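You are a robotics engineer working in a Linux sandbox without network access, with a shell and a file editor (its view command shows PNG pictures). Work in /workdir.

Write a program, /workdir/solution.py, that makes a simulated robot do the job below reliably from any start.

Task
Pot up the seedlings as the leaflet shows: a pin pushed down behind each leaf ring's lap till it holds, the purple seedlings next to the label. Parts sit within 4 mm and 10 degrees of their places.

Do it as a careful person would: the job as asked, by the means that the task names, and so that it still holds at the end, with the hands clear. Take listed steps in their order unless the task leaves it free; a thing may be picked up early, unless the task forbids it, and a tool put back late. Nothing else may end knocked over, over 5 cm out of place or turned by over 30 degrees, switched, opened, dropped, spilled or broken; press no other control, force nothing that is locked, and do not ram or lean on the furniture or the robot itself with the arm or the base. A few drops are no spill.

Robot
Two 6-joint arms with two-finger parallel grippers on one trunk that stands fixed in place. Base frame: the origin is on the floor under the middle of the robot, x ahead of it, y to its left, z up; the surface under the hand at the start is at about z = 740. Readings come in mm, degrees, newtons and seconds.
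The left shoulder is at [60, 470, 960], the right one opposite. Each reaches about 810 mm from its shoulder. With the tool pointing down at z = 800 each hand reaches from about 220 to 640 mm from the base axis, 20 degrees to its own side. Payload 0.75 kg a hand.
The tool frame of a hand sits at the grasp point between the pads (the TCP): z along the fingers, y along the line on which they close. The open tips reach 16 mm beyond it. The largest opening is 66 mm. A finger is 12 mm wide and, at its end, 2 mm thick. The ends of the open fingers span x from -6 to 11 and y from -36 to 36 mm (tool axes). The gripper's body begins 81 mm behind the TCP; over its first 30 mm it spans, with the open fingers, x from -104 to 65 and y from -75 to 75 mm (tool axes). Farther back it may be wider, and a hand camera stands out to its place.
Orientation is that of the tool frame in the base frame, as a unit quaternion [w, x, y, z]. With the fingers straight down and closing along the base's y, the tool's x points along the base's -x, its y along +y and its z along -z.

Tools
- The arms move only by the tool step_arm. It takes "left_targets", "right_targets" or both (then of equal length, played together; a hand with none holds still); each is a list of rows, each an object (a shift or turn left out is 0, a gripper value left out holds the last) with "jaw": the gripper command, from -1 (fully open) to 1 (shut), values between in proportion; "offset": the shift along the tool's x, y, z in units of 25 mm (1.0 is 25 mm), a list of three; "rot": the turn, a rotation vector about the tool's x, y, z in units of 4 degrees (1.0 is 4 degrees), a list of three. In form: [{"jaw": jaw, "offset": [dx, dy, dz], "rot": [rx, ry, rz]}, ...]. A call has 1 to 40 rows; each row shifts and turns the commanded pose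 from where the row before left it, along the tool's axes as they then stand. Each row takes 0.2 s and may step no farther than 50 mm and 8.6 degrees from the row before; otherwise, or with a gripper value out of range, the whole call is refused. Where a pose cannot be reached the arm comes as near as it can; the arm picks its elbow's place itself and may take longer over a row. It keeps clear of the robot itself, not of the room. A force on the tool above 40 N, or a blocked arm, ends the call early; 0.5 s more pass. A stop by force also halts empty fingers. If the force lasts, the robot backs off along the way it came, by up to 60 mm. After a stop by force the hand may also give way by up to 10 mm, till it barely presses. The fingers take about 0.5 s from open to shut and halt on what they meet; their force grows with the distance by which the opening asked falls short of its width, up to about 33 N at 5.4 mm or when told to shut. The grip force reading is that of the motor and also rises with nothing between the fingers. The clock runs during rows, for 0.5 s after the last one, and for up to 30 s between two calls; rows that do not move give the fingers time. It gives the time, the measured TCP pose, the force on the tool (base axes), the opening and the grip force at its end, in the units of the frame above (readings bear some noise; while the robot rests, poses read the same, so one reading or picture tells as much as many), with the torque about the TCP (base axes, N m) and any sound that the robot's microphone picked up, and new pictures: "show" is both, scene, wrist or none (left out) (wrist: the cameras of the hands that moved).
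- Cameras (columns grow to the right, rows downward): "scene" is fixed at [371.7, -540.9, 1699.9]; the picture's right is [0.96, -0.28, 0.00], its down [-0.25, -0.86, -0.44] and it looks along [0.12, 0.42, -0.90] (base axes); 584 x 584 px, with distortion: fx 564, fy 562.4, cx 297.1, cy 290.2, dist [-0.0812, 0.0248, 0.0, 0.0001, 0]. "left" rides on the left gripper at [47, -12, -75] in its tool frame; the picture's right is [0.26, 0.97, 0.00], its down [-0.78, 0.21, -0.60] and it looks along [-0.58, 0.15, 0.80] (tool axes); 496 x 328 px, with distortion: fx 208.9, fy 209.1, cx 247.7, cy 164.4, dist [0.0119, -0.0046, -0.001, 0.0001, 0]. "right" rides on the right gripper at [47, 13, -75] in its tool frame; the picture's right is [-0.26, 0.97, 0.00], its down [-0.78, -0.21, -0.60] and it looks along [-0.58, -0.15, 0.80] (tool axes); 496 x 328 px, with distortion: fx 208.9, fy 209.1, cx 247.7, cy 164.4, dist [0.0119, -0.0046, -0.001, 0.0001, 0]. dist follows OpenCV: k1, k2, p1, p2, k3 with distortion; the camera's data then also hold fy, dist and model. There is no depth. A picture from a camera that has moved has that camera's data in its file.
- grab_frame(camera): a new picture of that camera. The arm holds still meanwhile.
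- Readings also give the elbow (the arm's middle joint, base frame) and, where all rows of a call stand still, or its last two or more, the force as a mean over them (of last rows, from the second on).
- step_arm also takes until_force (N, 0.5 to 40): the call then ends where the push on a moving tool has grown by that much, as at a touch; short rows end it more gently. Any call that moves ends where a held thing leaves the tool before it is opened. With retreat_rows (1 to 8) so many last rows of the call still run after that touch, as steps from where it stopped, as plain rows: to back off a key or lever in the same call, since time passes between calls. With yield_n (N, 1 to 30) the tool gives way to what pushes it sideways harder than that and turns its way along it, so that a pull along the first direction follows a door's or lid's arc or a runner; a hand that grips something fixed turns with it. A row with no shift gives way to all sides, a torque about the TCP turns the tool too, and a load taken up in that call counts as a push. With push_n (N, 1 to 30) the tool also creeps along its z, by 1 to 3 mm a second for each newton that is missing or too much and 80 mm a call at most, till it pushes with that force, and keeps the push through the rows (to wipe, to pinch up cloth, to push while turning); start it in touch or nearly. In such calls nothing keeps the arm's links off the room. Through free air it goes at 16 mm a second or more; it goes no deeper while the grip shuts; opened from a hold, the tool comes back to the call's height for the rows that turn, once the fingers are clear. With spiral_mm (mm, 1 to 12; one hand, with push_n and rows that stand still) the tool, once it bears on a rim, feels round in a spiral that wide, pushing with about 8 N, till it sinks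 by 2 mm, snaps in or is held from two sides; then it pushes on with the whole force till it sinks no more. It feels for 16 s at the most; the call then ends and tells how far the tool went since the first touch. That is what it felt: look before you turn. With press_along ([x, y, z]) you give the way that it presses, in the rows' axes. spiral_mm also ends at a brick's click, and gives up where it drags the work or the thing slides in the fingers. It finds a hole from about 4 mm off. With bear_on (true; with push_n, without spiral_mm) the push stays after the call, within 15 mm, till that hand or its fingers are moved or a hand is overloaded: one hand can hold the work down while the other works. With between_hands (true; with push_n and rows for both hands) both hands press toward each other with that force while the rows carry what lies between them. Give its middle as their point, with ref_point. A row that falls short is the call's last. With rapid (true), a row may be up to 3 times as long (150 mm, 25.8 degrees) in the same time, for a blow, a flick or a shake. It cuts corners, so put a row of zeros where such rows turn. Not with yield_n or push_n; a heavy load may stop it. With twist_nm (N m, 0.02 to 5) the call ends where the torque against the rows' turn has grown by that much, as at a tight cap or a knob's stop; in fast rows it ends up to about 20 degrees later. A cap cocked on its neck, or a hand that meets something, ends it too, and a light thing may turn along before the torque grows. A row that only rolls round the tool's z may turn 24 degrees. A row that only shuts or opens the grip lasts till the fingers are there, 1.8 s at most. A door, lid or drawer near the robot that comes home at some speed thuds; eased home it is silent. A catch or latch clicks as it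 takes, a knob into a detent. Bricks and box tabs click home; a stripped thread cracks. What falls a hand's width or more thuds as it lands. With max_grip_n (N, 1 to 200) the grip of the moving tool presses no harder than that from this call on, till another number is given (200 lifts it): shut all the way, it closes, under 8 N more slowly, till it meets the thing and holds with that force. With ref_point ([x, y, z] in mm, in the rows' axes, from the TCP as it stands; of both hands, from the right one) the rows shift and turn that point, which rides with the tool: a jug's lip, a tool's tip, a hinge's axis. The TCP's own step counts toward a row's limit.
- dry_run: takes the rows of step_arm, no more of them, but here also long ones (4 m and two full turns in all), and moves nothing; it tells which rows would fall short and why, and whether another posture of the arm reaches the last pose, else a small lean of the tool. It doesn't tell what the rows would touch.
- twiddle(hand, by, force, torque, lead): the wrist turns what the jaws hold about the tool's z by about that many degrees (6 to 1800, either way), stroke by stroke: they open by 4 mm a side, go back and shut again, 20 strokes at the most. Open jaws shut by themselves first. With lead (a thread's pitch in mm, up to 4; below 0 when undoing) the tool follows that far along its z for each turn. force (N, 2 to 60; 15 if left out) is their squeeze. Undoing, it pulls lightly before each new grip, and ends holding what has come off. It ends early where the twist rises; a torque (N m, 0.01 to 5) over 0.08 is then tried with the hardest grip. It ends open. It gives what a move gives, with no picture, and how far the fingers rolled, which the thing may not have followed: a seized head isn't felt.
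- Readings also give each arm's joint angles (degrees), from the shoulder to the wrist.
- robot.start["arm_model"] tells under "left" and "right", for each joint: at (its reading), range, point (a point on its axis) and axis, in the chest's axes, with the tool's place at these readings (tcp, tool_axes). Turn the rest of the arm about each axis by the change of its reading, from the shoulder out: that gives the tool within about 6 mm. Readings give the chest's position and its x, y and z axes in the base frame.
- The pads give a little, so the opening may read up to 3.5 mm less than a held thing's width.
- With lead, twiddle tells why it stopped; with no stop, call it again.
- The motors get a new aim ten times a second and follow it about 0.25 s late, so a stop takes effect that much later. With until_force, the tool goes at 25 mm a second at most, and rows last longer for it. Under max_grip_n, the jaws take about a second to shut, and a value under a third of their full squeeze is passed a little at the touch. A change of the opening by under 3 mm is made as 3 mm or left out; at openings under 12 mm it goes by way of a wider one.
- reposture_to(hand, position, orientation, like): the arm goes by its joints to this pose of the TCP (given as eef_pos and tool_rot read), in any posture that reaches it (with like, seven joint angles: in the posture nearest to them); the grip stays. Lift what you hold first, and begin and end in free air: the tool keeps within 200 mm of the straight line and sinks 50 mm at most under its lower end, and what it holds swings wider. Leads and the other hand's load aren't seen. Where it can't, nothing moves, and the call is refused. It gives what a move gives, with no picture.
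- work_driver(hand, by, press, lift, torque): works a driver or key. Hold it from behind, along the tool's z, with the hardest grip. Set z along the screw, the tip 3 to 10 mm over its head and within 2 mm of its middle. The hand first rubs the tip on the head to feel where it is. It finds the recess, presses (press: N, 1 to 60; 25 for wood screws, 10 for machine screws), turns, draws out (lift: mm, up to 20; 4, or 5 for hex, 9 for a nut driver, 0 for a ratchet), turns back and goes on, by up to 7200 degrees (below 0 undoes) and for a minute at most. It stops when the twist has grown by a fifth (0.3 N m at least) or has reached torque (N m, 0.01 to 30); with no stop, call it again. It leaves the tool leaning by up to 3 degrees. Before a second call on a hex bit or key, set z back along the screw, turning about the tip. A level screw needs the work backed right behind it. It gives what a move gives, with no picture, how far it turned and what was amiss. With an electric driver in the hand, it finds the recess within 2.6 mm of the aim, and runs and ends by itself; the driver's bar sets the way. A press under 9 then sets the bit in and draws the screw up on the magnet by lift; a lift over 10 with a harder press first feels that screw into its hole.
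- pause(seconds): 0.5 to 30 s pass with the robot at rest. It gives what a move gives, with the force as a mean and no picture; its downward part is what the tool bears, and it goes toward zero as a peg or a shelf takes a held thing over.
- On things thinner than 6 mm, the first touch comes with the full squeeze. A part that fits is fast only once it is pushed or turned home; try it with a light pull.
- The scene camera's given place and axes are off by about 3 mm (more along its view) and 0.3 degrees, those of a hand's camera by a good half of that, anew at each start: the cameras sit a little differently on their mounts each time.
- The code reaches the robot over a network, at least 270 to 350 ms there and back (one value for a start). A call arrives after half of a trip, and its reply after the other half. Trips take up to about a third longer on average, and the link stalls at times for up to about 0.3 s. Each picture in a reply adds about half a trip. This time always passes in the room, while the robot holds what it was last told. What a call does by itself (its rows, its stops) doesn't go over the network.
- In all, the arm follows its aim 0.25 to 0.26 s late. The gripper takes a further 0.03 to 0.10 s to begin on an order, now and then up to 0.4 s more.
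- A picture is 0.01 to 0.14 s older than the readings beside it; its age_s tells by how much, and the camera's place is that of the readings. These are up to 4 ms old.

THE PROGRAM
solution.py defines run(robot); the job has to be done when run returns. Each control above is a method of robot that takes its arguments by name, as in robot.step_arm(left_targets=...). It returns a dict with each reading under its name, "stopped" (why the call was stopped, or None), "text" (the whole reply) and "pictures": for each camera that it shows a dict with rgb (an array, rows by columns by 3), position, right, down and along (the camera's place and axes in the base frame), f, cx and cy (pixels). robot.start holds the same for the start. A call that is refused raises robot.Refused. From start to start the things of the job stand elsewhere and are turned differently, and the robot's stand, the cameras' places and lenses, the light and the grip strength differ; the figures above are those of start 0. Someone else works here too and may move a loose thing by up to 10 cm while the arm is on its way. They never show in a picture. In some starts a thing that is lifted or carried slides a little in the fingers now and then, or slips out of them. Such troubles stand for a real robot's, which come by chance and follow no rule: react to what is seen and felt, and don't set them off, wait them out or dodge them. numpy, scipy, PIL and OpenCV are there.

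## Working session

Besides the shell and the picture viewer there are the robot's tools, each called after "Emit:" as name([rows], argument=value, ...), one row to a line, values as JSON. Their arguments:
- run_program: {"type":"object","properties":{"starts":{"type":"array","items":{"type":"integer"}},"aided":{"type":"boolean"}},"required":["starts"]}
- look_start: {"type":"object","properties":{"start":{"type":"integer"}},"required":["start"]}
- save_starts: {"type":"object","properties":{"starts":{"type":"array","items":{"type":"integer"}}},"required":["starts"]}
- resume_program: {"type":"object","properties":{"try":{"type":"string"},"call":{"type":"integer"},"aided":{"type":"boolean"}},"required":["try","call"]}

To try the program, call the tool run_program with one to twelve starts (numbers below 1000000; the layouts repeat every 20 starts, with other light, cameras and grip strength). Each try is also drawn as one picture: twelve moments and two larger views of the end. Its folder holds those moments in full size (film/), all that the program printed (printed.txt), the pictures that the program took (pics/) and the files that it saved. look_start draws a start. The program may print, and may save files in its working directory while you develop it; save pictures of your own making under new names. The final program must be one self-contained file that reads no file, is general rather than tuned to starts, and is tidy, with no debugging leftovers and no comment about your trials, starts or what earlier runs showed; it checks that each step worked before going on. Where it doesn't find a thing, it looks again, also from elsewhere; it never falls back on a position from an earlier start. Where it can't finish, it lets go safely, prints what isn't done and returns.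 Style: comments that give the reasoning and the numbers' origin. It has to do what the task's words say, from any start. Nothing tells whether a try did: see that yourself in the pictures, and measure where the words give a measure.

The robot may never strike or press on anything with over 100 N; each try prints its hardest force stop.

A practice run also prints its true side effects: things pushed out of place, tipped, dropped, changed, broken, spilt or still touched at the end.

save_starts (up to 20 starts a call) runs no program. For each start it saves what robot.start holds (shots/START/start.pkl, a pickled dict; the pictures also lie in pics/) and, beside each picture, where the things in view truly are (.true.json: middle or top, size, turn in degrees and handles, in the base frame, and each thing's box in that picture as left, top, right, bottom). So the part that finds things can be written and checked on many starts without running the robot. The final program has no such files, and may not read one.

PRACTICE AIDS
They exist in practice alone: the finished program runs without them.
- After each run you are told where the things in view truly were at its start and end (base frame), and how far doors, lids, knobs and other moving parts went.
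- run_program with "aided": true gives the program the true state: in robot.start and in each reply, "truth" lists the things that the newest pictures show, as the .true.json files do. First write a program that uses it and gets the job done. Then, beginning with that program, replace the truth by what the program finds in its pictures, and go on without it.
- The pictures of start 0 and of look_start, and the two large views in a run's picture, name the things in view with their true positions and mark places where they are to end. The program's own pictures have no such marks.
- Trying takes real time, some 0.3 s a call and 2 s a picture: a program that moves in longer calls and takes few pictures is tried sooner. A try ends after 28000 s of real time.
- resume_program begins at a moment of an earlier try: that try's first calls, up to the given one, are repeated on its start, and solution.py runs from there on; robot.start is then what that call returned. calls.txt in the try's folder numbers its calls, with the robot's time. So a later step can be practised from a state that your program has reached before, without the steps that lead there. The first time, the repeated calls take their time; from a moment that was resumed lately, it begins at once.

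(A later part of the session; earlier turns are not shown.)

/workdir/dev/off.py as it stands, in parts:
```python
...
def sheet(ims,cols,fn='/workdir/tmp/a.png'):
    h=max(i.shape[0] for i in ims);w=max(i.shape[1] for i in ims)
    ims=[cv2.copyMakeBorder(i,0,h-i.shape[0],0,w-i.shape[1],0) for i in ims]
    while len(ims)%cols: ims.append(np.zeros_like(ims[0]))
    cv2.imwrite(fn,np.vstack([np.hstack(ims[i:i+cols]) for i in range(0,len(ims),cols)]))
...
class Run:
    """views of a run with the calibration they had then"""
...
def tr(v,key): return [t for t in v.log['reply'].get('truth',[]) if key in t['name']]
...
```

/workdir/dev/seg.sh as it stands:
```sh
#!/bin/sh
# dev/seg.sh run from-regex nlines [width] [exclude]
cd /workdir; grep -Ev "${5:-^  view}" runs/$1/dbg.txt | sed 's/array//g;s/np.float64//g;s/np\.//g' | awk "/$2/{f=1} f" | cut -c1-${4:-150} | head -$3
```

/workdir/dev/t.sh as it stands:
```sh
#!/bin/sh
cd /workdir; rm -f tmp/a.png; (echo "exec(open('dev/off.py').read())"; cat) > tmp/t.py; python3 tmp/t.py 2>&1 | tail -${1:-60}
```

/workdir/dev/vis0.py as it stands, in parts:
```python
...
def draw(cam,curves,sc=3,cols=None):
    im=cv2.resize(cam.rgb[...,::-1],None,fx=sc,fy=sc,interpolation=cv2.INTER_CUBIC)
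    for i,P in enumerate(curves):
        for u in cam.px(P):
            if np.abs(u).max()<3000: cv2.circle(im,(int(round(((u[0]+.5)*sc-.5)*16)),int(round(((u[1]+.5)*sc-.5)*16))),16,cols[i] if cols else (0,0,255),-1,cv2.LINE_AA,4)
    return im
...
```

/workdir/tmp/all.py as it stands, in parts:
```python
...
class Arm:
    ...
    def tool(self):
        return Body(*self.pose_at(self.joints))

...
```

Emit:
run_program(starts=[41,42,44,45,47,48,50,54,55,57,58,66], aided=true)

```text
start 41: the program ran to its end; ended at 1504 s after 574 calls; force stops 0; side effects: none; picture: runs/053_start41/film.png
truly, at the start (base frame, mm): black potting tray middle [475.0, 45.0, 757.0], turned -79.0 degrees; rolled leaf ring middle [313.0, 424.0, 765.0], turned -78.0 degrees; green plug seedling middle [352.0, -185.0, 789.0], turned -90.0 degrees; rolled leaf ring middle [309.0, 348.0, 765.0], turned -133.0 degrees; green plug seedling middle [468.0, -264.0, 789.0], turned -90.0 degrees; rolled leaf ring middle [397.0, 418.0, 765.0], turned -33.0 degrees; green plug seedling middle [354.0, -345.0, 789.0], turned -90.0 degrees; rolled leaf ring middle [392.0, 342.0, 765.0], turned -88.0 degrees; purple plug seedling middle [467.0, -184.0, 789.0], turned -90.0 degrees; rolled leaf ring middle [479.0, 417.0, 765.0], turned -113.0 degrees; purple plug seedling middle [353.0, -265.0, 789.0], turned -90.0 degrees; rolled leaf ring middle [475.0, 337.0, 765.0], turned -58.0 degrees; purple plug seedling middle [469.0, -344.0, 789.0], turned -90.0 degrees; yellow row label middle [559.0, -243.0, 789.0], turned -90.0 degrees; parts board middle [438.0, -264.0, 754.0], turned -90.0 degrees
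truly, at the end (base frame, mm): black potting tray middle [384.0, 70.0, 757.0], turned -178.0 degrees; rolled leaf ring middle [452.0, 120.0, 771.0], turned -174.0 degrees; green plug seedling middle [382.0, 115.0, 795.0], turned -178.0 degrees; rolled leaf ring middle [381.0, 118.0, 771.0], turned -179.0 degrees; green plug seedling middle [312.0, 113.0, 795.0], turned -178.0 degrees; rolled leaf ring middle [454.0, 50.0, 771.0], turned -175.0 degrees; green plug seedling middle [452.0, 117.0, 795.0], turned -177.0 degrees; rolled leaf ring middle [315.0, 46.0, 771.0], turned -178.0 degrees; purple plug seedling middle [384.0, 46.0, 795.0], turned -178.0 degrees; rolled leaf ring middle [313.0, 115.0, 771.0], turned -177.0 degrees; purple plug seedling middle [314.0, 45.0, 795.0], turned -180.0 degrees; rolled leaf ring middle [385.0, 48.0, 771.0], turned -178.0 degrees; purple plug seedling middle [454.0, 47.0, 795.0], turned -179.0 degrees; yellow row label middle [386.0, -6.0, 795.0], turned 2.0 degrees; palm rib pin middle [384.0, 66.0, 786.0], turned -144.0 degrees; palm rib pin middle [452.0, 68.0, 786.0], turned -136.0 degrees
pin 5: the pin has missed the gap behind the lap
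All six seedlings are potted up, and the label is in.

start 42: the program ran to its end; ended at 1375 s after 523 calls; force stops 0; side effects: none; picture: runs/053_start42/film.png
truly, at the start (base frame, mm): black potting tray middle [452.0, 42.0, 757.0], turned -115.0 degrees; rolled leaf ring middle [317.0, 441.0, 765.0], turned -75.0 degrees; green plug seedling middle [349.0, -185.0, 789.0], turned -88.0 degrees; rolled leaf ring middle [318.0, 366.0, 765.0], turned -130.0 degrees; green plug seedling middle [466.0, -261.0, 789.0], turned -88.0 degrees; rolled leaf ring middle [401.0, 440.0, 765.0], turned -30.0 degrees; green plug seedling middle [339.0, -335.0, 789.0], turned 109.0 degrees; rolled leaf ring middle [400.0, 364.0, 765.0], turned -85.0 degrees; purple plug seedling middle [464.0, -181.0, 789.0], turned -88.0 degrees; rolled leaf ring middle [483.0, 443.0, 765.0], turned -110.0 degrees; purple plug seedling middle [351.0, -265.0, 789.0], turned -88.0 degrees; rolled leaf ring middle [484.0, 362.0, 765.0], turned -55.0 degrees; purple plug seedling middle [469.0, -341.0, 789.0], turned -88.0 degrees; yellow row label middle [557.0, -239.0, 789.0], turned -88.0 degrees; parts board middle [436.0, -262.0, 754.0], turned -88.0 degrees; seed cloth middle [626.0, -451.0, 764.0], its own corners [[527.0, -431.0, 754.0], [601.0, -459.0, 741.0], [719.0, -468.0, 741.0], [619.0, -410.0, 778.0]], 14% lying open
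truly, at the end (base frame, mm): black potting tray middle [387.0, 70.0, 757.0], turned -179.0 degrees; rolled leaf ring middle [457.0, 117.0, 771.0], turned 180.0 degrees; green plug seedling middle [386.0, 115.0, 795.0], turned -180.0 degrees; rolled leaf ring middle [385.0, 117.0, 771.0], turned -177.0 degrees; green plug seedling middle [317.0, 114.0, 795.0], turned -179.0 degrees; rolled leaf ring middle [458.0, 48.0, 771.0], turned -177.0 degrees; green plug seedling middle [456.0, 115.0, 795.0], turned -179.0 degrees; rolled leaf ring middle [318.0, 46.0, 771.0], turned 180.0 degrees; purple plug seedling middle [387.0, 45.0, 795.0], turned -179.0 degrees; rolled leaf ring middle [316.0, 116.0, 771.0], turned 178.0 degrees; purple plug seedling middle [318.0, 44.0, 795.0], turned -178.0 degrees; rolled leaf ring middle [387.0, 48.0, 771.0], turned -177.0 degrees; purple plug seedling middle [457.0, 46.0, 795.0], turned -179.0 degrees; yellow row label middle [388.0, -4.0, 795.0], turned 1.0 degrees; palm rib pin middle [386.0, 66.0, 786.0], turned -140.0 degrees; palm rib pin middle [457.0, 66.0, 787.0], turned -144.0 degrees
All six seedlings are potted up, and the label is in.

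start 44: the program ran to its end; ended at 751 s after 244 calls; force stops 0; side effects: pot ring broken; picture: runs/053_start44/film.png
truly, at the start (base frame, mm): black potting tray middle [436.0, 53.0, 757.0], turned -99.0 degrees; rolled leaf ring middle [341.0, 435.0, 765.0], turned -81.0 degrees; green plug seedling middle [316.0, -167.0, 789.0], turned -86.0 degrees; rolled leaf ring middle [334.0, 360.0, 765.0], turned -136.0 degrees; green plug seedling middle [436.0, -239.0, 789.0], turned -86.0 degrees; rolled leaf ring middle [425.0, 426.0, 765.0], turned -36.0 degrees; green plug seedling middle [327.0, -326.0, 789.0], turned -86.0 degrees; rolled leaf ring middle [416.0, 350.0, 765.0], turned -91.0 degrees; purple plug seedling middle [431.0, -159.0, 789.0], turned -86.0 degrees; rolled leaf ring middle [507.0, 421.0, 765.0], turned -116.0 degrees; purple plug seedling middle [321.0, -247.0, 789.0], turned -86.0 degrees; rolled leaf ring middle [499.0, 341.0, 765.0], turned -61.0 degrees; purple plug seedling middle [441.0, -336.0, 789.0], turned 143.0 degrees; yellow row label middle [525.0, -213.0, 789.0], turned -86.0 degrees; palm rib pin middle [329.0, 281.0, 768.0], turned 175.0 degrees; palm rib pin middle [373.0, 277.0, 768.0], turned 175.0 degrees
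truly, at the end (base frame, mm): black potting tray middle [378.0, 64.0, 757.0], turned 180.0 degrees; rolled leaf ring middle [309.0, 112.0, 771.0], turned -180.0 degrees; green plug seedling middle [316.0, -167.0, 789.0], turned -86.0 degrees; rolled leaf ring middle [379.0, 111.0, 771.0], turned 178.0 degrees; green plug seedling middle [436.0, -239.0, 789.0], turned -86.0 degrees; rolled leaf ring middle [378.0, 42.0, 771.0], turned 177.0 degrees; green plug seedling middle [327.0, -326.0, 789.0], turned -86.0 degrees; rolled leaf ring middle [307.0, 42.0, 771.0], turned -180.0 degrees; purple plug seedling middle [431.0, -159.0, 789.0], turned -86.0 degrees; rolled leaf ring middle [549.0, -37.0, 757.0], turned -135.0 degrees; purple plug seedling middle [321.0, -247.0, 789.0], turned -86.0 degrees; rolled leaf ring middle [447.0, 41.0, 768.0], turned 176.0 degrees; purple plug seedling middle [441.0, -336.0, 789.0], turned 143.0 degrees; yellow row label middle [525.0, -213.0, 789.0], turned -86.0 degrees; parts board middle [454.0, 355.0, 786.0], turned -96.0 degrees; parts board middle [406.0, -241.0, 754.0], turned -86.0 degrees
ring 3: the ring is no longer in the hand
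ring 3: the ring sits 4.4 mm and 19 degrees off
ring 6: no ring is seen
ring 6: no ring is seen
ring 6: no ring is seen
ring 6: no ring is seen
ring 6: no ring is seen
ring 6: no ring is seen
Giving up: no ring is seen
Not done: ring 6, pin 1, pin 2, pin 3, pin 4, pin 5, pin 6, seedling 1, seedling 2, seedling 3, seedling 4, seedling 5, seedling 6, label 1, last look 1

start 45: the program ran to its end; ended at 1469 s after 573 calls; force stops 0; side effects: none; picture: runs/053_start45/film.png
truly, at the start (base frame, mm): black potting tray middle [521.0, 111.0, 757.0], turned -88.0 degrees; rolled leaf ring middle [385.0, 466.0, 765.0], turned -75.0 degrees; green plug seedling middle [413.0, -126.0, 789.0], turned -97.0 degrees; rolled leaf ring middle [385.0, 391.0, 765.0], turned -130.0 degrees; green plug seedling middle [518.0, -218.0, 789.0], turned -97.0 degrees; rolled leaf ring middle [469.0, 464.0, 765.0], turned -30.0 degrees; green plug seedling middle [395.0, -304.0, 789.0], turned 26.0 degrees; rolled leaf ring middle [468.0, 388.0, 765.0], turned -85.0 degrees; purple plug seedling middle [527.0, -139.0, 789.0], turned -97.0 degrees; rolled leaf ring middle [551.0, 467.0, 765.0], turned -110.0 degrees; purple plug seedling middle [404.0, -205.0, 789.0], turned -97.0 degrees; rolled leaf ring middle [551.0, 386.0, 765.0], turned -55.0 degrees; purple plug seedling middle [509.0, -298.0, 789.0], turned -97.0 degrees; yellow row label middle [611.0, -209.0, 789.0], turned -97.0 degrees; parts board middle [488.0, -215.0, 754.0], turned -97.0 degrees
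truly, at the end (base frame, mm): black potting tray middle [438.0, 114.0, 757.0], turned -178.0 degrees; rolled leaf ring middle [507.0, 164.0, 771.0], turned -178.0 degrees; green plug seedling middle [438.0, 158.0, 795.0], turned -177.0 degrees; rolled leaf ring middle [438.0, 161.0, 771.0], turned 177.0 degrees; green plug seedling middle [368.0, 156.0, 795.0], turned -178.0 degrees; rolled leaf ring middle [439.0, 92.0, 771.0], turned -178.0 degrees; green plug seedling middle [507.0, 161.0, 795.0], turned -176.0 degrees; rolled leaf ring middle [370.0, 90.0, 771.0], turned -178.0 degrees; purple plug seedling middle [510.0, 92.0, 795.0], turned -179.0 degrees; rolled leaf ring middle [367.0, 159.0, 771.0], turned -177.0 degrees; purple plug seedling middle [371.0, 87.0, 795.0], turned -178.0 degrees; rolled leaf ring middle [509.0, 94.0, 771.0], turned 180.0 degrees; purple plug seedling middle [440.0, 90.0, 795.0], turned -178.0 degrees; yellow row label middle [441.0, 39.0, 795.0], turned 1.0 degrees; palm rib pin middle [439.0, 109.0, 786.0], turned -155.0 degrees; palm rib pin middle [506.0, 182.0, 786.0], turned -155.0 degrees
pin 2: the pin has missed the gap behind the lap
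All six seedlings are potted up, and the label is in.

start 47: the program ran to its end; ended at 1467 s after 568 calls; force stops 0; side effects: none; picture: runs/053_start47/film.png
truly, at the start (base frame, mm): black potting tray middle [519.0, 131.0, 757.0], turned -92.0 degrees; rolled leaf ring middle [364.0, 513.0, 765.0], turned -73.0 degrees; green plug seedling middle [395.0, -65.0, 789.0], turned -90.0 degrees; rolled leaf ring middle [368.0, 438.0, 765.0], turned -128.0 degrees; green plug seedling middle [510.0, -145.0, 789.0], turned -90.0 degrees; rolled leaf ring middle [449.0, 515.0, 765.0], turned -28.0 degrees; green plug seedling middle [395.0, -225.0, 789.0], turned -90.0 degrees; rolled leaf ring middle [450.0, 439.0, 765.0], turned -83.0 degrees; purple plug seedling middle [524.0, -83.0, 789.0], turned -62.0 degrees; rolled leaf ring middle [530.0, 521.0, 765.0], turned -108.0 degrees; purple plug seedling middle [395.0, -145.0, 789.0], turned -90.0 degrees; rolled leaf ring middle [534.0, 441.0, 765.0], turned -53.0 degrees; purple plug seedling middle [510.0, -225.0, 789.0], turned -90.0 degrees; yellow row label middle [601.0, -125.0, 789.0], turned -90.0 degrees; palm rib pin middle [373.0, 359.0, 768.0], turned -178.0 degrees; palm rib pin middle [417.0, 360.0, 768.0], turned -178.0 degrees
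truly, at the end (base frame, mm): black potting tray middle [428.0, 143.0, 757.0], turned -179.0 degrees; rolled leaf ring middle [497.0, 192.0, 771.0], turned -179.0 degrees; green plug seedling middle [428.0, 189.0, 795.0], turned -178.0 degrees; rolled leaf ring middle [426.0, 191.0, 771.0], turned 178.0 degrees; green plug seedling middle [357.0, 187.0, 795.0], turned -177.0 degrees; rolled leaf ring middle [428.0, 121.0, 771.0], turned -179.0 degrees; green plug seedling middle [497.0, 189.0, 795.0], turned -178.0 degrees; rolled leaf ring middle [358.0, 120.0, 771.0], turned -178.0 degrees; purple plug seedling middle [499.0, 120.0, 795.0], turned -178.0 degrees; rolled leaf ring middle [358.0, 189.0, 771.0], turned -177.0 degrees; purple plug seedling middle [359.0, 116.0, 795.0], turned -178.0 degrees; rolled leaf ring middle [498.0, 122.0, 771.0], turned 180.0 degrees; purple plug seedling middle [428.0, 118.0, 795.0], turned -178.0 degrees; yellow row label middle [430.0, 68.0, 795.0], turned 1.0 degrees; palm rib pin middle [428.0, 139.0, 786.0], turned -155.0 degrees; palm rib pin middle [496.0, 210.0, 786.0], turned -162.0 degrees
All six seedlings are potted up, and the label is in.

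start 48: the program ran to its end; ended at 132 s after 33 calls; force stops 0; side effects: none; picture: runs/053_start48/film.png
truly, at the start (base frame, mm): black potting tray middle [530.0, -11.0, 757.0], turned -101.0 degrees; rolled leaf ring middle [361.0, 370.0, 765.0], turned -77.0 degrees; green plug seedling middle [399.0, -222.0, 789.0], turned -95.0 degrees; rolled leaf ring middle [359.0, 295.0, 765.0], turned -132.0 degrees; green plug seedling middle [506.0, -313.0, 789.0], turned -95.0 degrees; rolled leaf ring middle [445.0, 366.0, 765.0], turned -32.0 degrees; green plug seedling middle [384.0, -382.0, 789.0], turned -95.0 degrees; rolled leaf ring middle [442.0, 290.0, 765.0], turned -87.0 degrees; purple plug seedling middle [522.0, -254.0, 789.0], turned -95.0 degrees; rolled leaf ring middle [527.0, 367.0, 765.0], turned -112.0 degrees; purple plug seedling middle [392.0, -302.0, 789.0], turned -95.0 degrees; rolled leaf ring middle [525.0, 286.0, 765.0], turned -57.0 degrees; purple plug seedling middle [499.0, -392.0, 789.0], turned -95.0 degrees; yellow row label middle [599.0, -301.0, 789.0], turned -95.0 degrees; parts board middle [476.0, -310.0, 754.0], turned -95.0 degrees; seed cloth middle [677.0, -500.0, 764.0], its own corners [[578.0, -481.0, 754.0], [652.0, -509.0, 741.0], [769.0, -518.0, 741.0], [669.0, -460.0, 778.0]], 14% lying open
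truly, at the end (base frame, mm): black potting tray middle [604.0, -60.0, 757.0], turned -99.0 degrees; rolled leaf ring middle [361.0, 370.0, 765.0], turned -77.0 degrees; green plug seedling middle [399.0, -222.0, 789.0], turned -95.0 degrees; rolled leaf ring middle [359.0, 295.0, 765.0], turned -132.0 degrees; green plug seedling middle [506.0, -313.0, 789.0], turned -95.0 degrees; rolled leaf ring middle [445.0, 366.0, 765.0], turned -32.0 degrees; green plug seedling middle [384.0, -382.0, 789.0], turned -95.0 degrees; rolled leaf ring middle [442.0, 290.0, 765.0], turned -87.0 degrees; purple plug seedling middle [522.0, -254.0, 789.0], turned -95.0 degrees; rolled leaf ring middle [527.0, 367.0, 765.0], turned -112.0 degrees; purple plug seedling middle [392.0, -302.0, 789.0], turned -95.0 degrees; rolled leaf ring middle [525.0, 286.0, 765.0], turned -57.0 degrees; purple plug seedling middle [499.0, -392.0, 789.0], turned -95.0 degrees; yellow row label middle [599.0, -301.0, 789.0], turned -95.0 degrees; palm rib pin middle [579.0, 209.0, 768.0], turned 178.0 degrees; parts board middle [476.0, -310.0, 754.0], turned -95.0 degrees
tray 1: the tray is out of reach
tray 1: the tray is out of reach
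tray 1: the tray is out of reach
tray 1: the tray is out of reach
tray 1: the tray is out of reach
tray 1: the tray is out of reach
Giving up: the tray is out of reach
Not done: tray 1, ring 1, ring 2, ring 3, ring 4, ring 5, ring 6, pin 1, pin 2, pin 3, pin 4, pin 5, pin 6, seedling 1, seedling 2, seedling 3, seedling 4, seedling 5, seedling 6, label 1, last look 1

start 50: the program ran to its end; ended at 1607 s after 591 calls; force stops 0; side effects: none; picture: runs/053_start50/film.png
truly, at the start (base frame, mm): black potting tray middle [408.0, 19.0, 757.0], turned -91.0 degrees; rolled leaf ring middle [282.0, 391.0, 765.0], turned -81.0 degrees; green plug seedling middle [281.0, -239.0, 789.0], turned -83.0 degrees; rolled leaf ring middle [274.0, 316.0, 765.0], turned -136.0 degrees; green plug seedling middle [405.0, -304.0, 789.0], turned -83.0 degrees; rolled leaf ring middle [365.0, 380.0, 765.0], turned -36.0 degrees; green plug seedling middle [287.0, -411.0, 789.0], turned -171.0 degrees; rolled leaf ring middle [356.0, 305.0, 765.0], turned -91.0 degrees; purple plug seedling middle [395.0, -225.0, 789.0], turned -83.0 degrees; rolled leaf ring middle [447.0, 374.0, 765.0], turned -116.0 degrees; purple plug seedling middle [291.0, -319.0, 789.0], turned -83.0 degrees; rolled leaf ring middle [438.0, 294.0, 765.0], turned -61.0 degrees; purple plug seedling middle [415.0, -384.0, 789.0], turned -83.0 degrees; yellow row label middle [493.0, -273.0, 789.0], turned -83.0 degrees; palm rib pin middle [268.0, 237.0, 768.0], turned 174.0 degrees; palm rib pin middle [311.0, 232.0, 768.0], turned 174.0 degrees
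truly, at the end (base frame, mm): black potting tray middle [340.0, 26.0, 757.0], turned -179.0 degrees; rolled leaf ring middle [340.0, 74.0, 771.0], turned 180.0 degrees; green plug seedling middle [410.0, 72.0, 795.0], turned -180.0 degrees; rolled leaf ring middle [409.0, 74.0, 771.0], turned -179.0 degrees; green plug seedling middle [270.0, 71.0, 795.0], turned 179.0 degrees; rolled leaf ring middle [411.0, 4.0, 771.0], turned 178.0 degrees; green plug seedling middle [341.0, 71.0, 795.0], turned -179.0 degrees; rolled leaf ring middle [271.0, 4.0, 771.0], turned 179.0 degrees; purple plug seedling middle [342.0, 1.0, 795.0], turned -180.0 degrees; rolled leaf ring middle [270.0, 73.0, 771.0], turned -176.0 degrees; purple plug seedling middle [411.0, 1.0, 795.0], turned -178.0 degrees; rolled leaf ring middle [341.0, 3.0, 771.0], turned 180.0 degrees; purple plug seedling middle [270.0, 2.0, 795.0], turned 180.0 degrees; yellow row label middle [341.0, -47.0, 795.0], turned 0.0 degrees; palm rib pin middle [341.0, 22.0, 786.0], turned -137.0 degrees; palm rib pin middle [412.0, 22.0, 786.0], turned -147.0 degrees
ring 1: the ring is no longer where it was
seedling 1: the left arm stopped: out of reach
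All six seedlings are potted up, and the label is in.

start 54: the program ran to its end; ended at 411 s after 139 calls; force stops 1, the hardest at 42 N; side effects: none; picture: runs/053_start54/film.png
truly, at the start (base frame, mm): black potting tray middle [512.0, 27.0, 757.0], turned -100.0 degrees; rolled leaf ring middle [399.0, 456.0, 765.0], turned -88.0 degrees; green plug seedling middle [378.0, -175.0, 789.0], turned 160.0 degrees; rolled leaf ring middle [382.0, 382.0, 765.0], turned -143.0 degrees; green plug seedling middle [510.0, -245.0, 789.0], turned -90.0 degrees; rolled leaf ring middle [480.0, 435.0, 765.0], turned -43.0 degrees; green plug seedling middle [395.0, -325.0, 789.0], turned -90.0 degrees; rolled leaf ring middle [462.0, 362.0, 765.0], turned -98.0 degrees; purple plug seedling middle [510.0, -177.0, 789.0], turned -150.0 degrees; rolled leaf ring middle [561.0, 420.0, 765.0], turned -123.0 degrees; purple plug seedling middle [394.0, -263.0, 789.0], turned 152.0 degrees; rolled leaf ring middle [543.0, 342.0, 765.0], turned -68.0 degrees; purple plug seedling middle [510.0, -325.0, 789.0], turned -90.0 degrees; yellow row label middle [601.0, -225.0, 789.0], turned -90.0 degrees; palm rib pin middle [367.0, 304.0, 768.0], turned 167.0 degrees; palm rib pin middle [410.0, 295.0, 768.0], turned 167.0 degrees
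truly, at the end (base frame, mm): black potting tray middle [426.0, 112.0, 757.0], turned -179.0 degrees; rolled leaf ring middle [590.0, 36.0, 757.0], turned -83.0 degrees; green plug seedling middle [378.0, -175.0, 789.0], turned 160.0 degrees; rolled leaf ring middle [382.0, 382.0, 765.0], turned -143.0 degrees; green plug seedling middle [510.0, -245.0, 789.0], turned -90.0 degrees; rolled leaf ring middle [425.0, 90.0, 771.0], turned -178.0 degrees; green plug seedling middle [395.0, -325.0, 789.0], turned -90.0 degrees; rolled leaf ring middle [356.0, 88.0, 771.0], turned -175.0 degrees; purple plug seedling middle [510.0, -177.0, 789.0], turned -150.0 degrees; rolled leaf ring middle [561.0, 420.0, 765.0], turned -123.0 degrees; purple plug seedling middle [394.0, -263.0, 789.0], turned 152.0 degrees; rolled leaf ring middle [494.0, 91.0, 775.0], turned -130.0 degrees; purple plug seedling middle [510.0, -325.0, 789.0], turned -90.0 degrees; yellow row label middle [601.0, -225.0, 789.0], turned -90.0 degrees; palm rib pin middle [452.0, 285.0, 768.0], turned 167.0 degrees; palm rib pin middle [495.0, 275.0, 768.0], turned 167.0 degrees
ring 2: the ring sits 6.5 mm and 14 degrees off
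ring 2: the ring is no longer in the hand
ring 3: the left arm stopped: stopped in row 3 (left hand): the force on the tool passed its limit at 42 N (the readings are from after the stop); the commanded pose is now the measured one
ring 3: the ring is not seen in its place
Giving up: the ring is not seen in its place
Not done: ring 3, ring 4, ring 5, ring 6, pin 1, pin 2, pin 3, pin 4, pin 5, pin 6, seedling 1, seedling 2, seedling 3, seedling 4, seedling 5, seedling 6, label 1, last look 1

start 55: the program ran to its end; ended at 1420 s after 517 calls; force stops 0; side effects: none; picture: runs/053_start55/film.png
truly, at the start (base frame, mm): black potting tray middle [456.0, 43.0, 757.0], turned -99.0 degrees; rolled leaf ring middle [320.0, 426.0, 765.0], turned -75.0 degrees; green plug seedling middle [334.0, -195.0, 789.0], turned -84.0 degrees; rolled leaf ring middle [321.0, 351.0, 765.0], turned -130.0 degrees; green plug seedling middle [456.0, -263.0, 789.0], turned -84.0 degrees; rolled leaf ring middle [405.0, 425.0, 765.0], turned -30.0 degrees; green plug seedling middle [350.0, -354.0, 789.0], turned -84.0 degrees; rolled leaf ring middle [403.0, 349.0, 765.0], turned -85.0 degrees; purple plug seedling middle [448.0, -183.0, 789.0], turned -84.0 degrees; rolled leaf ring middle [486.0, 427.0, 765.0], turned -110.0 degrees; purple plug seedling middle [342.0, -275.0, 789.0], turned -84.0 degrees; rolled leaf ring middle [486.0, 347.0, 765.0], turned -55.0 degrees; purple plug seedling middle [464.0, -343.0, 789.0], turned -84.0 degrees; yellow row label middle [544.0, -234.0, 789.0], turned -84.0 degrees; parts board middle [426.0, -266.0, 754.0], turned -84.0 degrees; seed cloth middle [626.0, -451.0, 764.0], its own corners [[527.0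, -431.0, 754.0], [601.0, -459.0, 741.0], [719.0, -468.0, 741.0], [619.0, -410.0, 778.0]], 14% lying open
truly, at the end (base frame, mm): black potting tray middle [387.0, 75.0, 757.0], turned -178.0 degrees; rolled leaf ring middle [456.0, 124.0, 771.0], turned -179.0 degrees; green plug seedling middle [387.0, 120.0, 795.0], turned -178.0 degrees; rolled leaf ring middle [386.0, 122.0, 771.0], turned 179.0 degrees; green plug seedling middle [317.0, 119.0, 795.0], turned -178.0 degrees; rolled leaf ring middle [389.0, 52.0, 771.0], turned -178.0 degrees; green plug seedling middle [457.0, 122.0, 795.0], turned -178.0 degrees; rolled leaf ring middle [319.0, 50.0, 771.0], turned -178.0 degrees; purple plug seedling middle [390.0, 49.0, 795.0], turned -177.0 degrees; rolled leaf ring middle [317.0, 120.0, 771.0], turned -178.0 degrees; purple plug seedling middle [457.0, 52.0, 795.0], turned -178.0 degrees; rolled leaf ring middle [458.0, 55.0, 771.0], turned -178.0 degrees; purple plug seedling middle [319.0, 48.0, 795.0], turned -176.0 degrees; yellow row label middle [389.0, 1.0, 795.0], turned 2.0 degrees; palm rib pin middle [388.0, 70.0, 787.0], turned -140.0 degrees; palm rib pin middle [458.0, 72.0, 786.0], turned -142.0 degrees
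ring 1: the ring is no longer in the hand
All six seedlings are potted up, and the label is in.

start 57: the program ran to its end; ended at 1421 s after 527 calls; force stops 0; side effects: none; picture: runs/053_start57/film.png
truly, at the start (base frame, mm): black potting tray middle [440.0, 36.0, 757.0], turned -89.0 degrees; rolled leaf ring middle [308.0, 425.0, 765.0], turned -72.0 degrees; green plug seedling middle [346.0, -155.0, 789.0], turned -97.0 degrees; rolled leaf ring middle [313.0, 350.0, 765.0], turned -127.0 degrees; green plug seedling middle [450.0, -249.0, 789.0], turned -97.0 degrees; rolled leaf ring middle [392.0, 429.0, 765.0], turned -27.0 degrees; green plug seedling middle [326.0, -314.0, 789.0], turned -97.0 degrees; rolled leaf ring middle [396.0, 353.0, 765.0], turned -82.0 degrees; purple plug seedling middle [460.0, -169.0, 789.0], turned -97.0 degrees; rolled leaf ring middle [474.0, 437.0, 765.0], turned -107.0 degrees; purple plug seedling middle [336.0, -235.0, 789.0], turned -97.0 degrees; rolled leaf ring middle [479.0, 357.0, 765.0], turned -52.0 degrees; purple plug seedling middle [441.0, -328.0, 789.0], turned -97.0 degrees; yellow row label middle [543.0, -240.0, 789.0], turned -97.0 degrees; palm rib pin middle [321.0, 271.0, 768.0], turned -177.0 degrees; palm rib pin middle [365.0, 274.0, 768.0], turned -177.0 degrees
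truly, at the end (base frame, mm): black potting tray middle [383.0, 69.0, 757.0], turned -178.0 degrees; rolled leaf ring middle [451.0, 118.0, 771.0], turned -177.0 degrees; green plug seedling middle [452.0, 116.0, 795.0], turned -177.0 degrees; rolled leaf ring middle [382.0, 117.0, 771.0], turned 178.0 degrees; rolled leaf ring middle [454.0, 49.0, 771.0], turned -177.0 degrees; green plug seedling middle [382.0, 114.0, 795.0], turned -177.0 degrees; purple plug seedling middle [384.0, 45.0, 795.0], turned -178.0 degrees; purple plug seedling middle [453.0, 46.0, 795.0], turned -178.0 degrees; rolled leaf ring middle [383.0, 47.0, 771.0], turned -177.0 degrees; yellow row label middle [386.0, -5.0, 795.0], turned 2.0 degrees; palm rib pin middle [382.0, 65.0, 786.0], turned -135.0 degrees; palm rib pin middle [451.0, 136.0, 786.0], turned -149.0 degrees; parts board middle [433.0, 364.0, 786.0], turned -87.0 degrees; parts board middle [421.0, -245.0, 754.0], turned -97.0 degrees; seed cloth middle [627.0, -450.0, 764.0], its own corners [[528.0, -431.0, 754.0], [602.0, -459.0, 741.0], [719.0, -468.0, 741.0], [619.0, -410.0, 778.0]], 14% lying open
All six seedlings are potted up, and the label is in.

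start 58: the program ran to its end; ended at 1489 s after 543 calls; force stops 0; side effects: none; picture: runs/053_start58/film.png
truly, at the start (base frame, mm): black potting tray middle [425.0, 86.0, 757.0], turned -109.0 degrees; rolled leaf ring middle [318.0, 469.0, 765.0], turned -67.0 degrees; green plug seedling middle [334.0, -134.0, 789.0], turned -86.0 degrees; rolled leaf ring middle [329.0, 394.0, 765.0], turned -122.0 degrees; green plug seedling middle [454.0, -206.0, 789.0], turned -86.0 degrees; rolled leaf ring middle [401.0, 479.0, 765.0], turned -22.0 degrees; green plug seedling middle [344.0, -294.0, 789.0], turned -86.0 degrees; rolled leaf ring middle [410.0, 403.0, 765.0], turned -77.0 degrees; purple plug seedling middle [448.0, -126.0, 789.0], turned -86.0 degrees; rolled leaf ring middle [494.0, 494.0, 765.0], turned -117.0 degrees; purple plug seedling middle [339.0, -214.0, 789.0], turned -86.0 degrees; rolled leaf ring middle [493.0, 413.0, 765.0], turned -47.0 degrees; purple plug seedling middle [459.0, -286.0, 789.0], turned -86.0 degrees; yellow row label middle [543.0, -180.0, 789.0], turned -86.0 degrees; palm rib pin middle [342.0, 316.0, 768.0], turned -172.0 degrees; palm rib pin middle [386.0, 322.0, 768.0], turned -172.0 degrees
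truly, at the end (base frame, mm): black potting tray middle [388.0, 73.0, 757.0], turned -177.0 degrees; rolled leaf ring middle [455.0, 124.0, 771.0], turned 180.0 degrees; green plug seedling middle [456.0, 122.0, 795.0], turned -177.0 degrees; rolled leaf ring middle [386.0, 121.0, 771.0], turned -175.0 degrees; green plug seedling middle [317.0, 115.0, 795.0], turned -179.0 degrees; rolled leaf ring middle [389.0, 52.0, 771.0], turned -174.0 degrees; green plug seedling middle [386.0, 119.0, 795.0], turned -176.0 degrees; purple plug seedling middle [389.0, 49.0, 795.0], turned -179.0 degrees; rolled leaf ring middle [315.0, 117.0, 771.0], turned -177.0 degrees; purple plug seedling middle [459.0, 51.0, 795.0], turned -177.0 degrees; rolled leaf ring middle [458.0, 55.0, 771.0], turned -175.0 degrees; yellow row label middle [391.0, 0.0, 795.0], turned 3.0 degrees; palm rib pin middle [387.0, 70.0, 786.0], turned -140.0 degrees; palm rib pin middle [457.0, 73.0, 786.0], turned -140.0 degrees; palm rib pin middle [455.0, 142.0, 787.0], turned -154.0 degrees; parts board middle [447.0, 419.0, 786.0], turned -82.0 degrees
All six seedlings are potted up, and the label is in.

start 66: the program ran to its end; ended at 1509 s after 552 calls; force stops 0; side effects: none; picture: runs/053_start66/film.png
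truly, at the start (base frame, mm): black potting tray middle [520.0, 96.0, 757.0], turned -80.0 degrees; rolled leaf ring middle [431.0, 454.0, 765.0], turned -76.0 degrees; green plug seedling middle [449.0, -136.0, 789.0], turned -88.0 degrees; rolled leaf ring middle [431.0, 379.0, 765.0], turned -131.0 degrees; green plug seedling middle [567.0, -212.0, 789.0], turned -88.0 degrees; rolled leaf ring middle [516.0, 452.0, 765.0], turned -31.0 degrees; green plug seedling middle [435.0, -279.0, 789.0], turned -177.0 degrees; rolled leaf ring middle [514.0, 376.0, 765.0], turned -86.0 degrees; purple plug seedling middle [564.0, -132.0, 789.0], turned -88.0 degrees; rolled leaf ring middle [598.0, 454.0, 765.0], turned -111.0 degrees; purple plug seedling middle [452.0, -216.0, 789.0], turned -88.0 degrees; rolled leaf ring middle [597.0, 374.0, 765.0], turned -56.0 degrees; purple plug seedling middle [570.0, -292.0, 789.0], turned -88.0 degrees; yellow row label middle [657.0, -188.0, 789.0], turned -88.0 degrees; parts board middle [537.0, -213.0, 754.0], turned -88.0 degrees; parts board middle [551.0, 384.0, 786.0], turned -91.0 degrees
truly, at the end (base frame, mm): black potting tray middle [479.0, 122.0, 757.0], turned -176.0 degrees; rolled leaf ring middle [552.0, 104.0, 771.0], turned 178.0 degrees; green plug seedling middle [477.0, 167.0, 795.0], turned -176.0 degrees; rolled leaf ring middle [546.0, 173.0, 771.0], turned 180.0 degrees; green plug seedling middle [408.0, 162.0, 795.0], turned -175.0 degrees; rolled leaf ring middle [481.0, 101.0, 771.0], turned -178.0 degrees; green plug seedling middle [547.0, 172.0, 795.0], turned -178.0 degrees; rolled leaf ring middle [411.0, 97.0, 771.0], turned -176.0 degrees; purple plug seedling middle [552.0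, 101.0, 795.0], turned -177.0 degrees; rolled leaf ring middle [476.0, 169.0, 771.0], turned -172.0 degrees; purple plug seedling middle [411.0, 96.0, 795.0], turned -177.0 degrees; rolled leaf ring middle [406.0, 166.0, 771.0], turned -173.0 degrees; purple plug seedling middle [481.0, 100.0, 795.0], turned -177.0 degrees; yellow row label middle [486.0, 47.0, 795.0], turned 3.0 degrees; palm rib pin middle [480.0, 119.0, 786.0], turned -152.0 degrees; palm rib pin middle [552.0, 122.0, 786.0], turned -161.0 degrees
label 1: the tray is not seen
All six seedlings are potted up, and the label is in.
```

```bash
cd /workdir && dev/seg.sh 053_start44 '^## ring 2' 44 165 '^ trim|^track'; echo; dev/seg.sh 053_start54 '^## ring 1' 56 165 '^ trim|^track'
```

```text
## ring 2 t=233
find ('ring', None, (([496.2, 344.2, 786.3]), -59.1, 0.9), 3)
  view 31 _follow/take/seat_ring t=240
 STOP left stopped in row 7 (left hand): the held thing left the tool; the commanded pose is now the  [499.47 346.37 784.22] 35.2 0.6
take ('ring', 'at', (([498.4, 343. , 782.8]), -60.2, 0.0), 'true', ([500.0, 342.0, 765.0], -60.0, 0), 'lean 2', 'w', 35.0)
  view 32 _follow/carry/hover t=262
  view 33 _follow/carry/hover t=264
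  view 34 _follow/carry/hover t=266
carry TROUBLE the ring is no longer in the hand
FAILED ring 2 the ring is no longer in the hand
## ring 2 t=266
  view 35 _follow/look_at/find t=272
find ('ring', None, (([505.3, 420.6, 785.7]), -114.8, 0.6), 2)
  view 36 _follow/take/seat_ring t=275
 STOP left stopped in row 5 (left hand): the held thing left the tool; the commanded pose is now the  [509.69 421.09 784.44] 35.0 1.3
take ('ring', 'at', (([505.2, 420.9, 783.2]), -115.4, 0.0), 'true', ([506.0, 421.0, 765.0], -115.0, 0), 'lean 2', 'w', 35.0)
  view 37 _follow/carry/hover t=295
carry (([4.6, 0.2, 1.8]), ([ 0.6, -0.6, -1.1]), 'sh 1.00', 'w', 35.0)
  view 38 _follow/carry/hover t=297
carry (([  5. ,  -0.1, -11. ]), ([-0.8, -0.5, -1.9]), 'sh 0.88', 'w', 35.0)
 STOP left stopped in row 3 (left hand): the held thing left the tool; the commanded pose is now the  [452.59  36.84 793.23] 35.0 2.2
  view 39 _follow/let_go/seat_ring t=324
  view 40 _follow/look_at/check t=330
  view 41 _follow/look_at/check t=335
check TROUBLE the ring sits 4.4 mm and 19 degrees off
FAILED ring 2 the ring sits 4.4 mm and 19 degrees off
## ring 2 t=335
  view 42 _follow/look_at/find t=339
find ('ring', None, (([446.8,  38.2, 783.7]), 161.1, 1.2), 2)
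  view 43 _follow/take/seat_ring t=342
 STOP left stopped in row 7 (left hand): the held thing left the tool; the commanded pose is now the  [448.32  33.33 786.05] 35.0 1.6
take ('ring', 'at', (([446.5,  38.1, 783.6]), 160.5, 0.0), 'true', ([447.0, 41.0, 769.0], 161.0, 0), 'lean 4', 'w', 35.0)
  view 44 _follow/carry/hover t=359
carry (([4.3, 0.4, 2.6]), ([-2. , -2.7, -1.2]), 'sh 0.82', 'w', 35.0)
  view 45 _follow/carry/hover t=361
carry (([4.1, 0.5, 3.1]), ([0. , 0.2, 0.3]), 'sh 0.84', 'w', 35.0)
  view 46 _follow/let_go/seat_ring t=376
  view 47 _follow/look_at/check t=380
check ('ring', 2, (([-69.3,  24.9, 784.1]), -2.5, 1.2), 'true', ([447.0, 41.0, 768.0], 176.0, 0), 'tray', [([378.0, 64.0, 757.0], 180.0)])
## ring 3 t=380
find ('ring', None, (([340.8, 436.5, 783.5]), 0.0, 1.0), 1)
  view 48 _follow/take/seat_ring t=391
  view 49 _follow/take/seat_ring t=398
 STOP left stopped in row 5 (left hand): the held thing left the tool; the commanded pose is now the  [343.59 438.16 784.14] 35.0 0.1

## ring 1 t=186
find ('ring', None, (([481.3, 436.6, 784.2]), -43.5, 0.3), 4)
  view 27 _follow/take/seat_ring t=194
 STOP left stopped in row 4 (left hand): the held thing left the tool; the commanded pose is now the  [483.89 439.58 782.98] 35.0 1.6
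take ('ring', 'at', (([482.3, 436.5, 782.8]), -43.5, 0.0), 'true', ([482.0, 435.0, 765.0], -43.0, 0), 'lean 0', 'w', 35.0)
  view 28 _follow/carry/hover t=215
carry (([3.4, 0.2, 0.4]), ([-0.1,  1. , -0.8]), 'sh 0.95', 'w', 35.0)
  view 29 _follow/carry/hover t=217
carry (([3.5, 0.1, 0.3]), ([-0.1, -0.2, -0.2]), 'sh 0.93', 'w', 35.0)
  view 30 _follow/let_go/seat_ring t=231
  view 31 _follow/look_at/check t=235
  view 32 _follow/look_at/check t=239
check TROUBLE the ring sits 6.5 mm and 14 degrees off
FAILED ring 1 the ring sits 6.5 mm and 14 degrees off
## ring 1 t=239
  view 33 _follow/look_at/find t=246
find ('ring', None, (([426.5,  88. , 791.7]), -179.0, 13.7), 4)
  view 34 _follow/take/seat_ring t=249
 STOP left stopped in row 5 (left hand): the held thing left the tool; the commanded pose is now the  [429.34  85.37 794.04] 32.7 3.7
take ('ring', 'at', (([426.9,  88.3, 793.1]), -175.4, 0.0), 'true', ([430.0, 87.0, 771.0], 180.0, 0), 'lean 1', 'w', 35.2)
  view 35 _follow/carry/hover t=265
  view 36 _follow/carry/hover t=267
  view 37 _follow/carry/hover t=269
carry TROUBLE the ring is no longer in the hand
FAILED ring 1 the ring is no longer in the hand
## ring 1 t=269
  view 38 _follow/look_at/find t=272
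find ('ring', None, (([429.2,  82.8, 785.2]), 179.9, 0.5), 4)
  view 39 _follow/take/seat_ring t=276
 STOP left stopped in row 5 (left hand): the held thing left the tool; the commanded pose is now the  [431.74  79.97 786.84] 33.8 1.9
take ('ring', 'at', (([429. ,  83.3, 786.8]), 179.3, 0.0), 'true', ([430.0, 87.0, 772.0], 179.0, 0), 'lean 0', 'w', 33.8)
  view 40 _follow/let_go/seat_ring t=292
check ('ring', 1, (([ -1.4,  24.7, 787. ]), 0.6, 1.0), 'true', ([431.0, 87.0, 771.0], 180.0, 0), 'tray', [([430.0, 110.0, 757.0], -179.0)])
## ring 2 t=292
find ('ring', None, (([542.7, 342.2, 785. ]), -68.3, 1.4), 3)
  view 41 _follow/take/seat_ring t=302
 STOP left stopped in row 4 (left hand): the held thing left the tool; the commanded pose is now the  [547.08 345.37 781.99] 35.0 1.4
take ('ring', 'at', (([545.4, 341.7, 782.6]), -68.3, 0.0), 'true', ([543.0, 342.0, 765.0], -68.0, 0), 'lean 6', 'w', 35.0)
  view 42 _follow/carry/hover t=320
carry (([ 4.5,  0.2, -1.4]), ([-0.3,  0.2, -1.2]), 'sh 0.95', 'w', 35.0)
  view 43 _follow/carry/hover t=322
carry (([ 4.6,  0.1, -1.6]), ([0.6, 0.3, 0.2]), 'sh 0.95', 'w', 35.0)
 STOP left stopped in row 3 (left hand): the force on the tool passed its limit at 42 N (the readings [503.61  79.71 798.17] 39.1 0.5
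FAILED ring 2 the left arm stopped: stopped in row 3 (left hand): the force on the tool passed its limit at 42 N (the readings are from after the stop); the commande
## ring 2 t=332
find ('ring', None, (([401.3, 456. , 783.5]), 0.0, 0.3), 2)
  view 44 _follow/take/seat_ring t=347
  view 45 _follow/take/seat_ring t=353
 STOP left stopped in row 4 (left hand): the held thing left the tool; the commanded pose is now the  [405.39 457.8  782.93] 35.2 2.0
take ('ring', 'at', (([401.4, 455.8, 782.5]), -88.5, 0.0), 'true', ([400.0, 456.0, 765.0], -88.0, 0), 'lean 4', 'w', 35.0)
  view 46 _follow/carry/hover t=371
carry (([4.5, 0.2, 0.1]), ([-0.1,  0.1, -1.2]), 'sh 0.82', 'w', 35.0)
  view 47 _follow/carry/hover t=373
carry (([ 2.6,  0.4, -9.6]), ([ 0.1, -0. , -0.8]), 'sh 0.88', 'w', 35.2)
 STOP left stopped in row 2 (left hand): the held thing left the tool; the commanded pose is now the  [495.12  92.69 780.08] 34.5 0.1
  view 48 _follow/let_go/seat_ring t=391
```

```bash
cd /workdir && sed -n 63,150p src/s5_ring.py; dev/t.sh 30 <<'E'
ims=[]
for run,ns in (('053_start44',(32,37,38,39)),('053_start54',(30,43,46,47))):
  R=Run(run)
  for n in ns:
    v=R[n]; print(run,n,[(t['centre'],t['yaw'],t.get('tilt')) for t in tr(v,'ring') if t['centre'][1]<250],[(t['centre'],t['yaw']) for t in tr(v,'tray')],v.tool.place)
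    ims.append(draw(v,sc=1.5,text=n,crop=(90,20,400,260)))
sheet(ims,4)
E
```

```text
class Ring(Part):
    """Its frame lies in the middle of its rim, the lap toward -y."""

    NAME, HEIGHT, RADIUS, PERIOD = "ring", 34.0, 19.0, 360
    IN_HAND = np.array([3.5, 0.0, 0.0])  # the tips reach 15 mm down its wall, and stay above the collar
    FACINGS = (125, 110, 90, 70, 55)  # the fingers beside the lap, which the camera then sees
    OPENING, GRIP, CARRY = 58.0, (34.8, 4), 842.0  # that is about 1.5 N; squashed by 6 mm, the leaf stays bent
    LOOK, HOVERS = 45.0, (38.0, 16.0)
    POCKET = np.array([0.0, -21.0, 0.0])  # middle of the gap behind the lap, 2 mm from its edges
    WALL = 18.25  # radius of the leaf itself
    RIM = circle((0, 0, 0), WALL, 60)  # its pale cut edge
    LAP = np.array([(18.7 + 5.25 * np.cos(np.radians(90 * a / 24)) ** 2) * heading(a - 90)
                    for a in np.linspace(-17, 17, 13)])

    def hulls(self):
        return [self.point(np.r_[circle((0, 0, 0), 20, 16), circle((0, 0, -self.HEIGHT), 20, 16), self.LAP])]

    def foot_edges(self, eye, lap_known):
        """The stretches of its foot that show from a place: through its opening, and outside, away from the lap."""
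        eye, bearings = self.local(eye), np.arange(-100, 260, 6)
        outward = np.array([heading(b) for b in bearings])
        points = self.WALL * outward - self.HEIGHT * UP
        inside = np.linalg.norm(points + (eye - points) * self.HEIGHT / (self.HEIGHT + eye[2]), axis=1) < self.WALL - 2
        outside = (outward @ eye > 25) & (np.abs(wrap(bearings + 100)) > 42) & lap_known
        for shown, kind in (inside, "rise"), (outside, "fall"):
            stretches, count = ndimage.label(shown)
            yield from ((points[stretches == n], kind) for n in range(1, count + 1) if (stretches == n).sum() > 3)

    def fit(self, view, spread=(8, 8, 3, 1, 1), reaches=(8, 5, 3), lap_known=False, gripped=False, loose=False):
        """The ring as the picture shows it, or None. If its lap isn't seen, `sure` is false and the yaw is kept."""
        if loose:
            spread, reaches = (8, 8, 8, 12, 12), (10, 6, 4, 3, 2)

        def shaped(points, values):
            return self.moved(values).squashed(points, view, values[6] / (2 * self.RADIUS))

        def rim(values):
            return [Curve(shaped(self.RIM, values), view.light, "line", 5)]

        def lap(values):
            return [Curve(shaped(self.LAP, values), view.light, "line", 4)]

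        # The last value says by how much the fingers squash the ring.
        squash, doubt = (2 * self.RADIUS - 0.5 - view.width, 1.0) if gripped else (0.0, 0.01)
        fit = Fit(view, rim, np.r_[np.zeros(6), squash], [*spread, 0.01, doubt], reaches)
        # An empty collar has a pale rim, too, but no green wall. Seen from above, only the wall's lower part shows.
        wall = shaped(np.r_[self.RIM - 5 * UP, self.RIM - 20 * UP], fit.values)
        if fit.share < 0.7 or fit.seen.sum() < 18 or view.read(view.leaf(), wall) @ view.sees(wall) < 6:
            return None
        yaws = np.arange(-24, 25, 2) if lap_known else np.arange(-180, 180, 3)
        start = max((np.r_[fit.values[:5], yaw, fit.values[6]] for yaw in yaws), key=lambda v: strength(view, lap(v), 4))
        both = Fit(view, lambda v: rim(v) + lap(v), np.r_[np.zeros(5), start[5], squash], [*spread, 10, doubt],
                   (2, 1.5), start)
        share, seen = both.share_of(1)
        sure = seen >= 8 and share > (0.6 if abs(start[5]) < 20 else 0.75)  # less will do where it is expected
        fit = both if sure else fit
        # The rim alone hardly tells the tilt, and it is the foot that has to enter the collar.
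        edges, leafy = list(self.moved(fit.values).foot_edges(view.eye, sure)), view.greenness + view.warmth / 2
        whole = Fit(view, lambda v: rim(v) + [Curve(shaped(points, v), leafy, kind, 3) for points, kind in edges],
                    fit.values, [*spread[:3], 6, 6, 0.01, doubt], (9, 6, 3, 2, 2))
        share, seen = whole.share_of(1, 1 + len(edges))
        fit = whole if share > 0.6 and seen >= 10 and whole.share > 0.7 else fit
        ring = self.moved(fit.values)
        ring.sure, ring.match = sure, fit
        return ring

    def fit_held(self, view):
        return self.fit(view, (3, 3, 2, 1.5, 1.5), lap_known=True, gripped=True)

    @classmethod
    def search(cls, view, centre, half, level=BOARD):
        """Upright rings round a place: a pale circle of the right size with darker green in it."""
        ridge = view.light - cv2.GaussianBlur(view.light, (0, 0), 1.6)
        ridge, seen, grid = view.plan(np.clip(ridge, 0, 8), centre, level + cls.HEIGHT, half, 1.0)
        leaf = view.plan(view.leaf(), centre, level + cls.HEIGHT, half, 1.0)[0]
        radius = np.hypot(*np.meshgrid(*[np.arange(-22, 23)] * 2))
        score = local_mean(ridge, seen, np.abs(radius - cls.WALL) < 1.3, 0.6) * local_mean(leaf, seen, radius < 21, 0.5)
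        return cls.distinct(cls(grid[index], np.eye(3)).fit(view, (3, 3, 3, 1, 1), (4, 3, 2))
                            for index in peaks(score, 9, 25) if score[index] > 0.25)


053_start44 32 [([381.0, 43.0, 771.0], 178.0, 0), ([309.0, 42.0, 771.0], -179.0, 0), ([450.0, 44.0, 771.0], 175.0, 0)] [([380.0, 65.0, 757.0], -180.0)] [450.73  36.99 827.14]
053_start44 37 [([381.0, 43.0, 771.0], 178.0, 0), ([309.0, 42.0, 771.0], -179.0, 0), ([450.0, 44.0, 807.0], -180.0, 0), ([450.0, 44.0, 771.0], 175.0, 0)] [([380.0, 65.0, 757.0], -180.0)] [451.5   38.4  826.21]
053_start44 38 [([381.0, 43.0, 771.0], 178.0, 0), ([309.0, 42.0, 771.0], -179.0, 0), ([450.0, 42.0, 803.0], -179.0, 1), ([450.0, 44.0, 769.0], 175.0, 0)] [([380.0, 65.0, 757.0], -180.0)] [452.46  35.72 809.09]
053_start44 39 [([378.0, 42.0, 771.0], 177.0, 0), ([307.0, 42.0, 771.0], -180.0, 0), ([549.0, -37.0, 757.0], -135.0, 90), ([448.0, 40.0, 768.0], 160.0, 0)] [([378.0, 64.0, 757.0], 180.0)] [455.09  44.47 825.51]
053_start54 30 [([429.0, 89.0, 774.0], -178.0, 13), ([361.0, 86.0, 771.0], -179.0, 0)] [([430.0, 110.0, 757.0], -179.0)] [433.14  80.44 840.68]
053_start54 43 [([431.0, 87.0, 771.0], 180.0, 0), ([361.0, 86.0, 771.0], -179.0, 0), ([501.0, 89.0, 782.0], -180.0, 0)] [([430.0, 110.0, 757.0], -179.0)] [502.82  81.63 798.79]
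053_start54 46 [([497.0, 84.0, 806.0], -179.0, 0), ([425.0, 90.0, 771.0], -178.0, 0), ([356.0, 88.0, 771.0], -175.0, 0), ([496.0, 92.0, 771.0], -169.0, 0)] [([425.0, 112.0, 757.0], -179.0)] [499.41  77.19 823.92]
053_start54 47 [([498.0, 90.0, 804.0], -179.0, 0), ([425.0, 90.0, 771.0], -178.0, 0), ([356.0, 88.0, 771.0], -175.0, 0), ([495.0, 92.0, 770.0], -169.0, 0)] [([425.0, 112.0, 757.0], -179.0)] [498.82  83.76 812.11]
```

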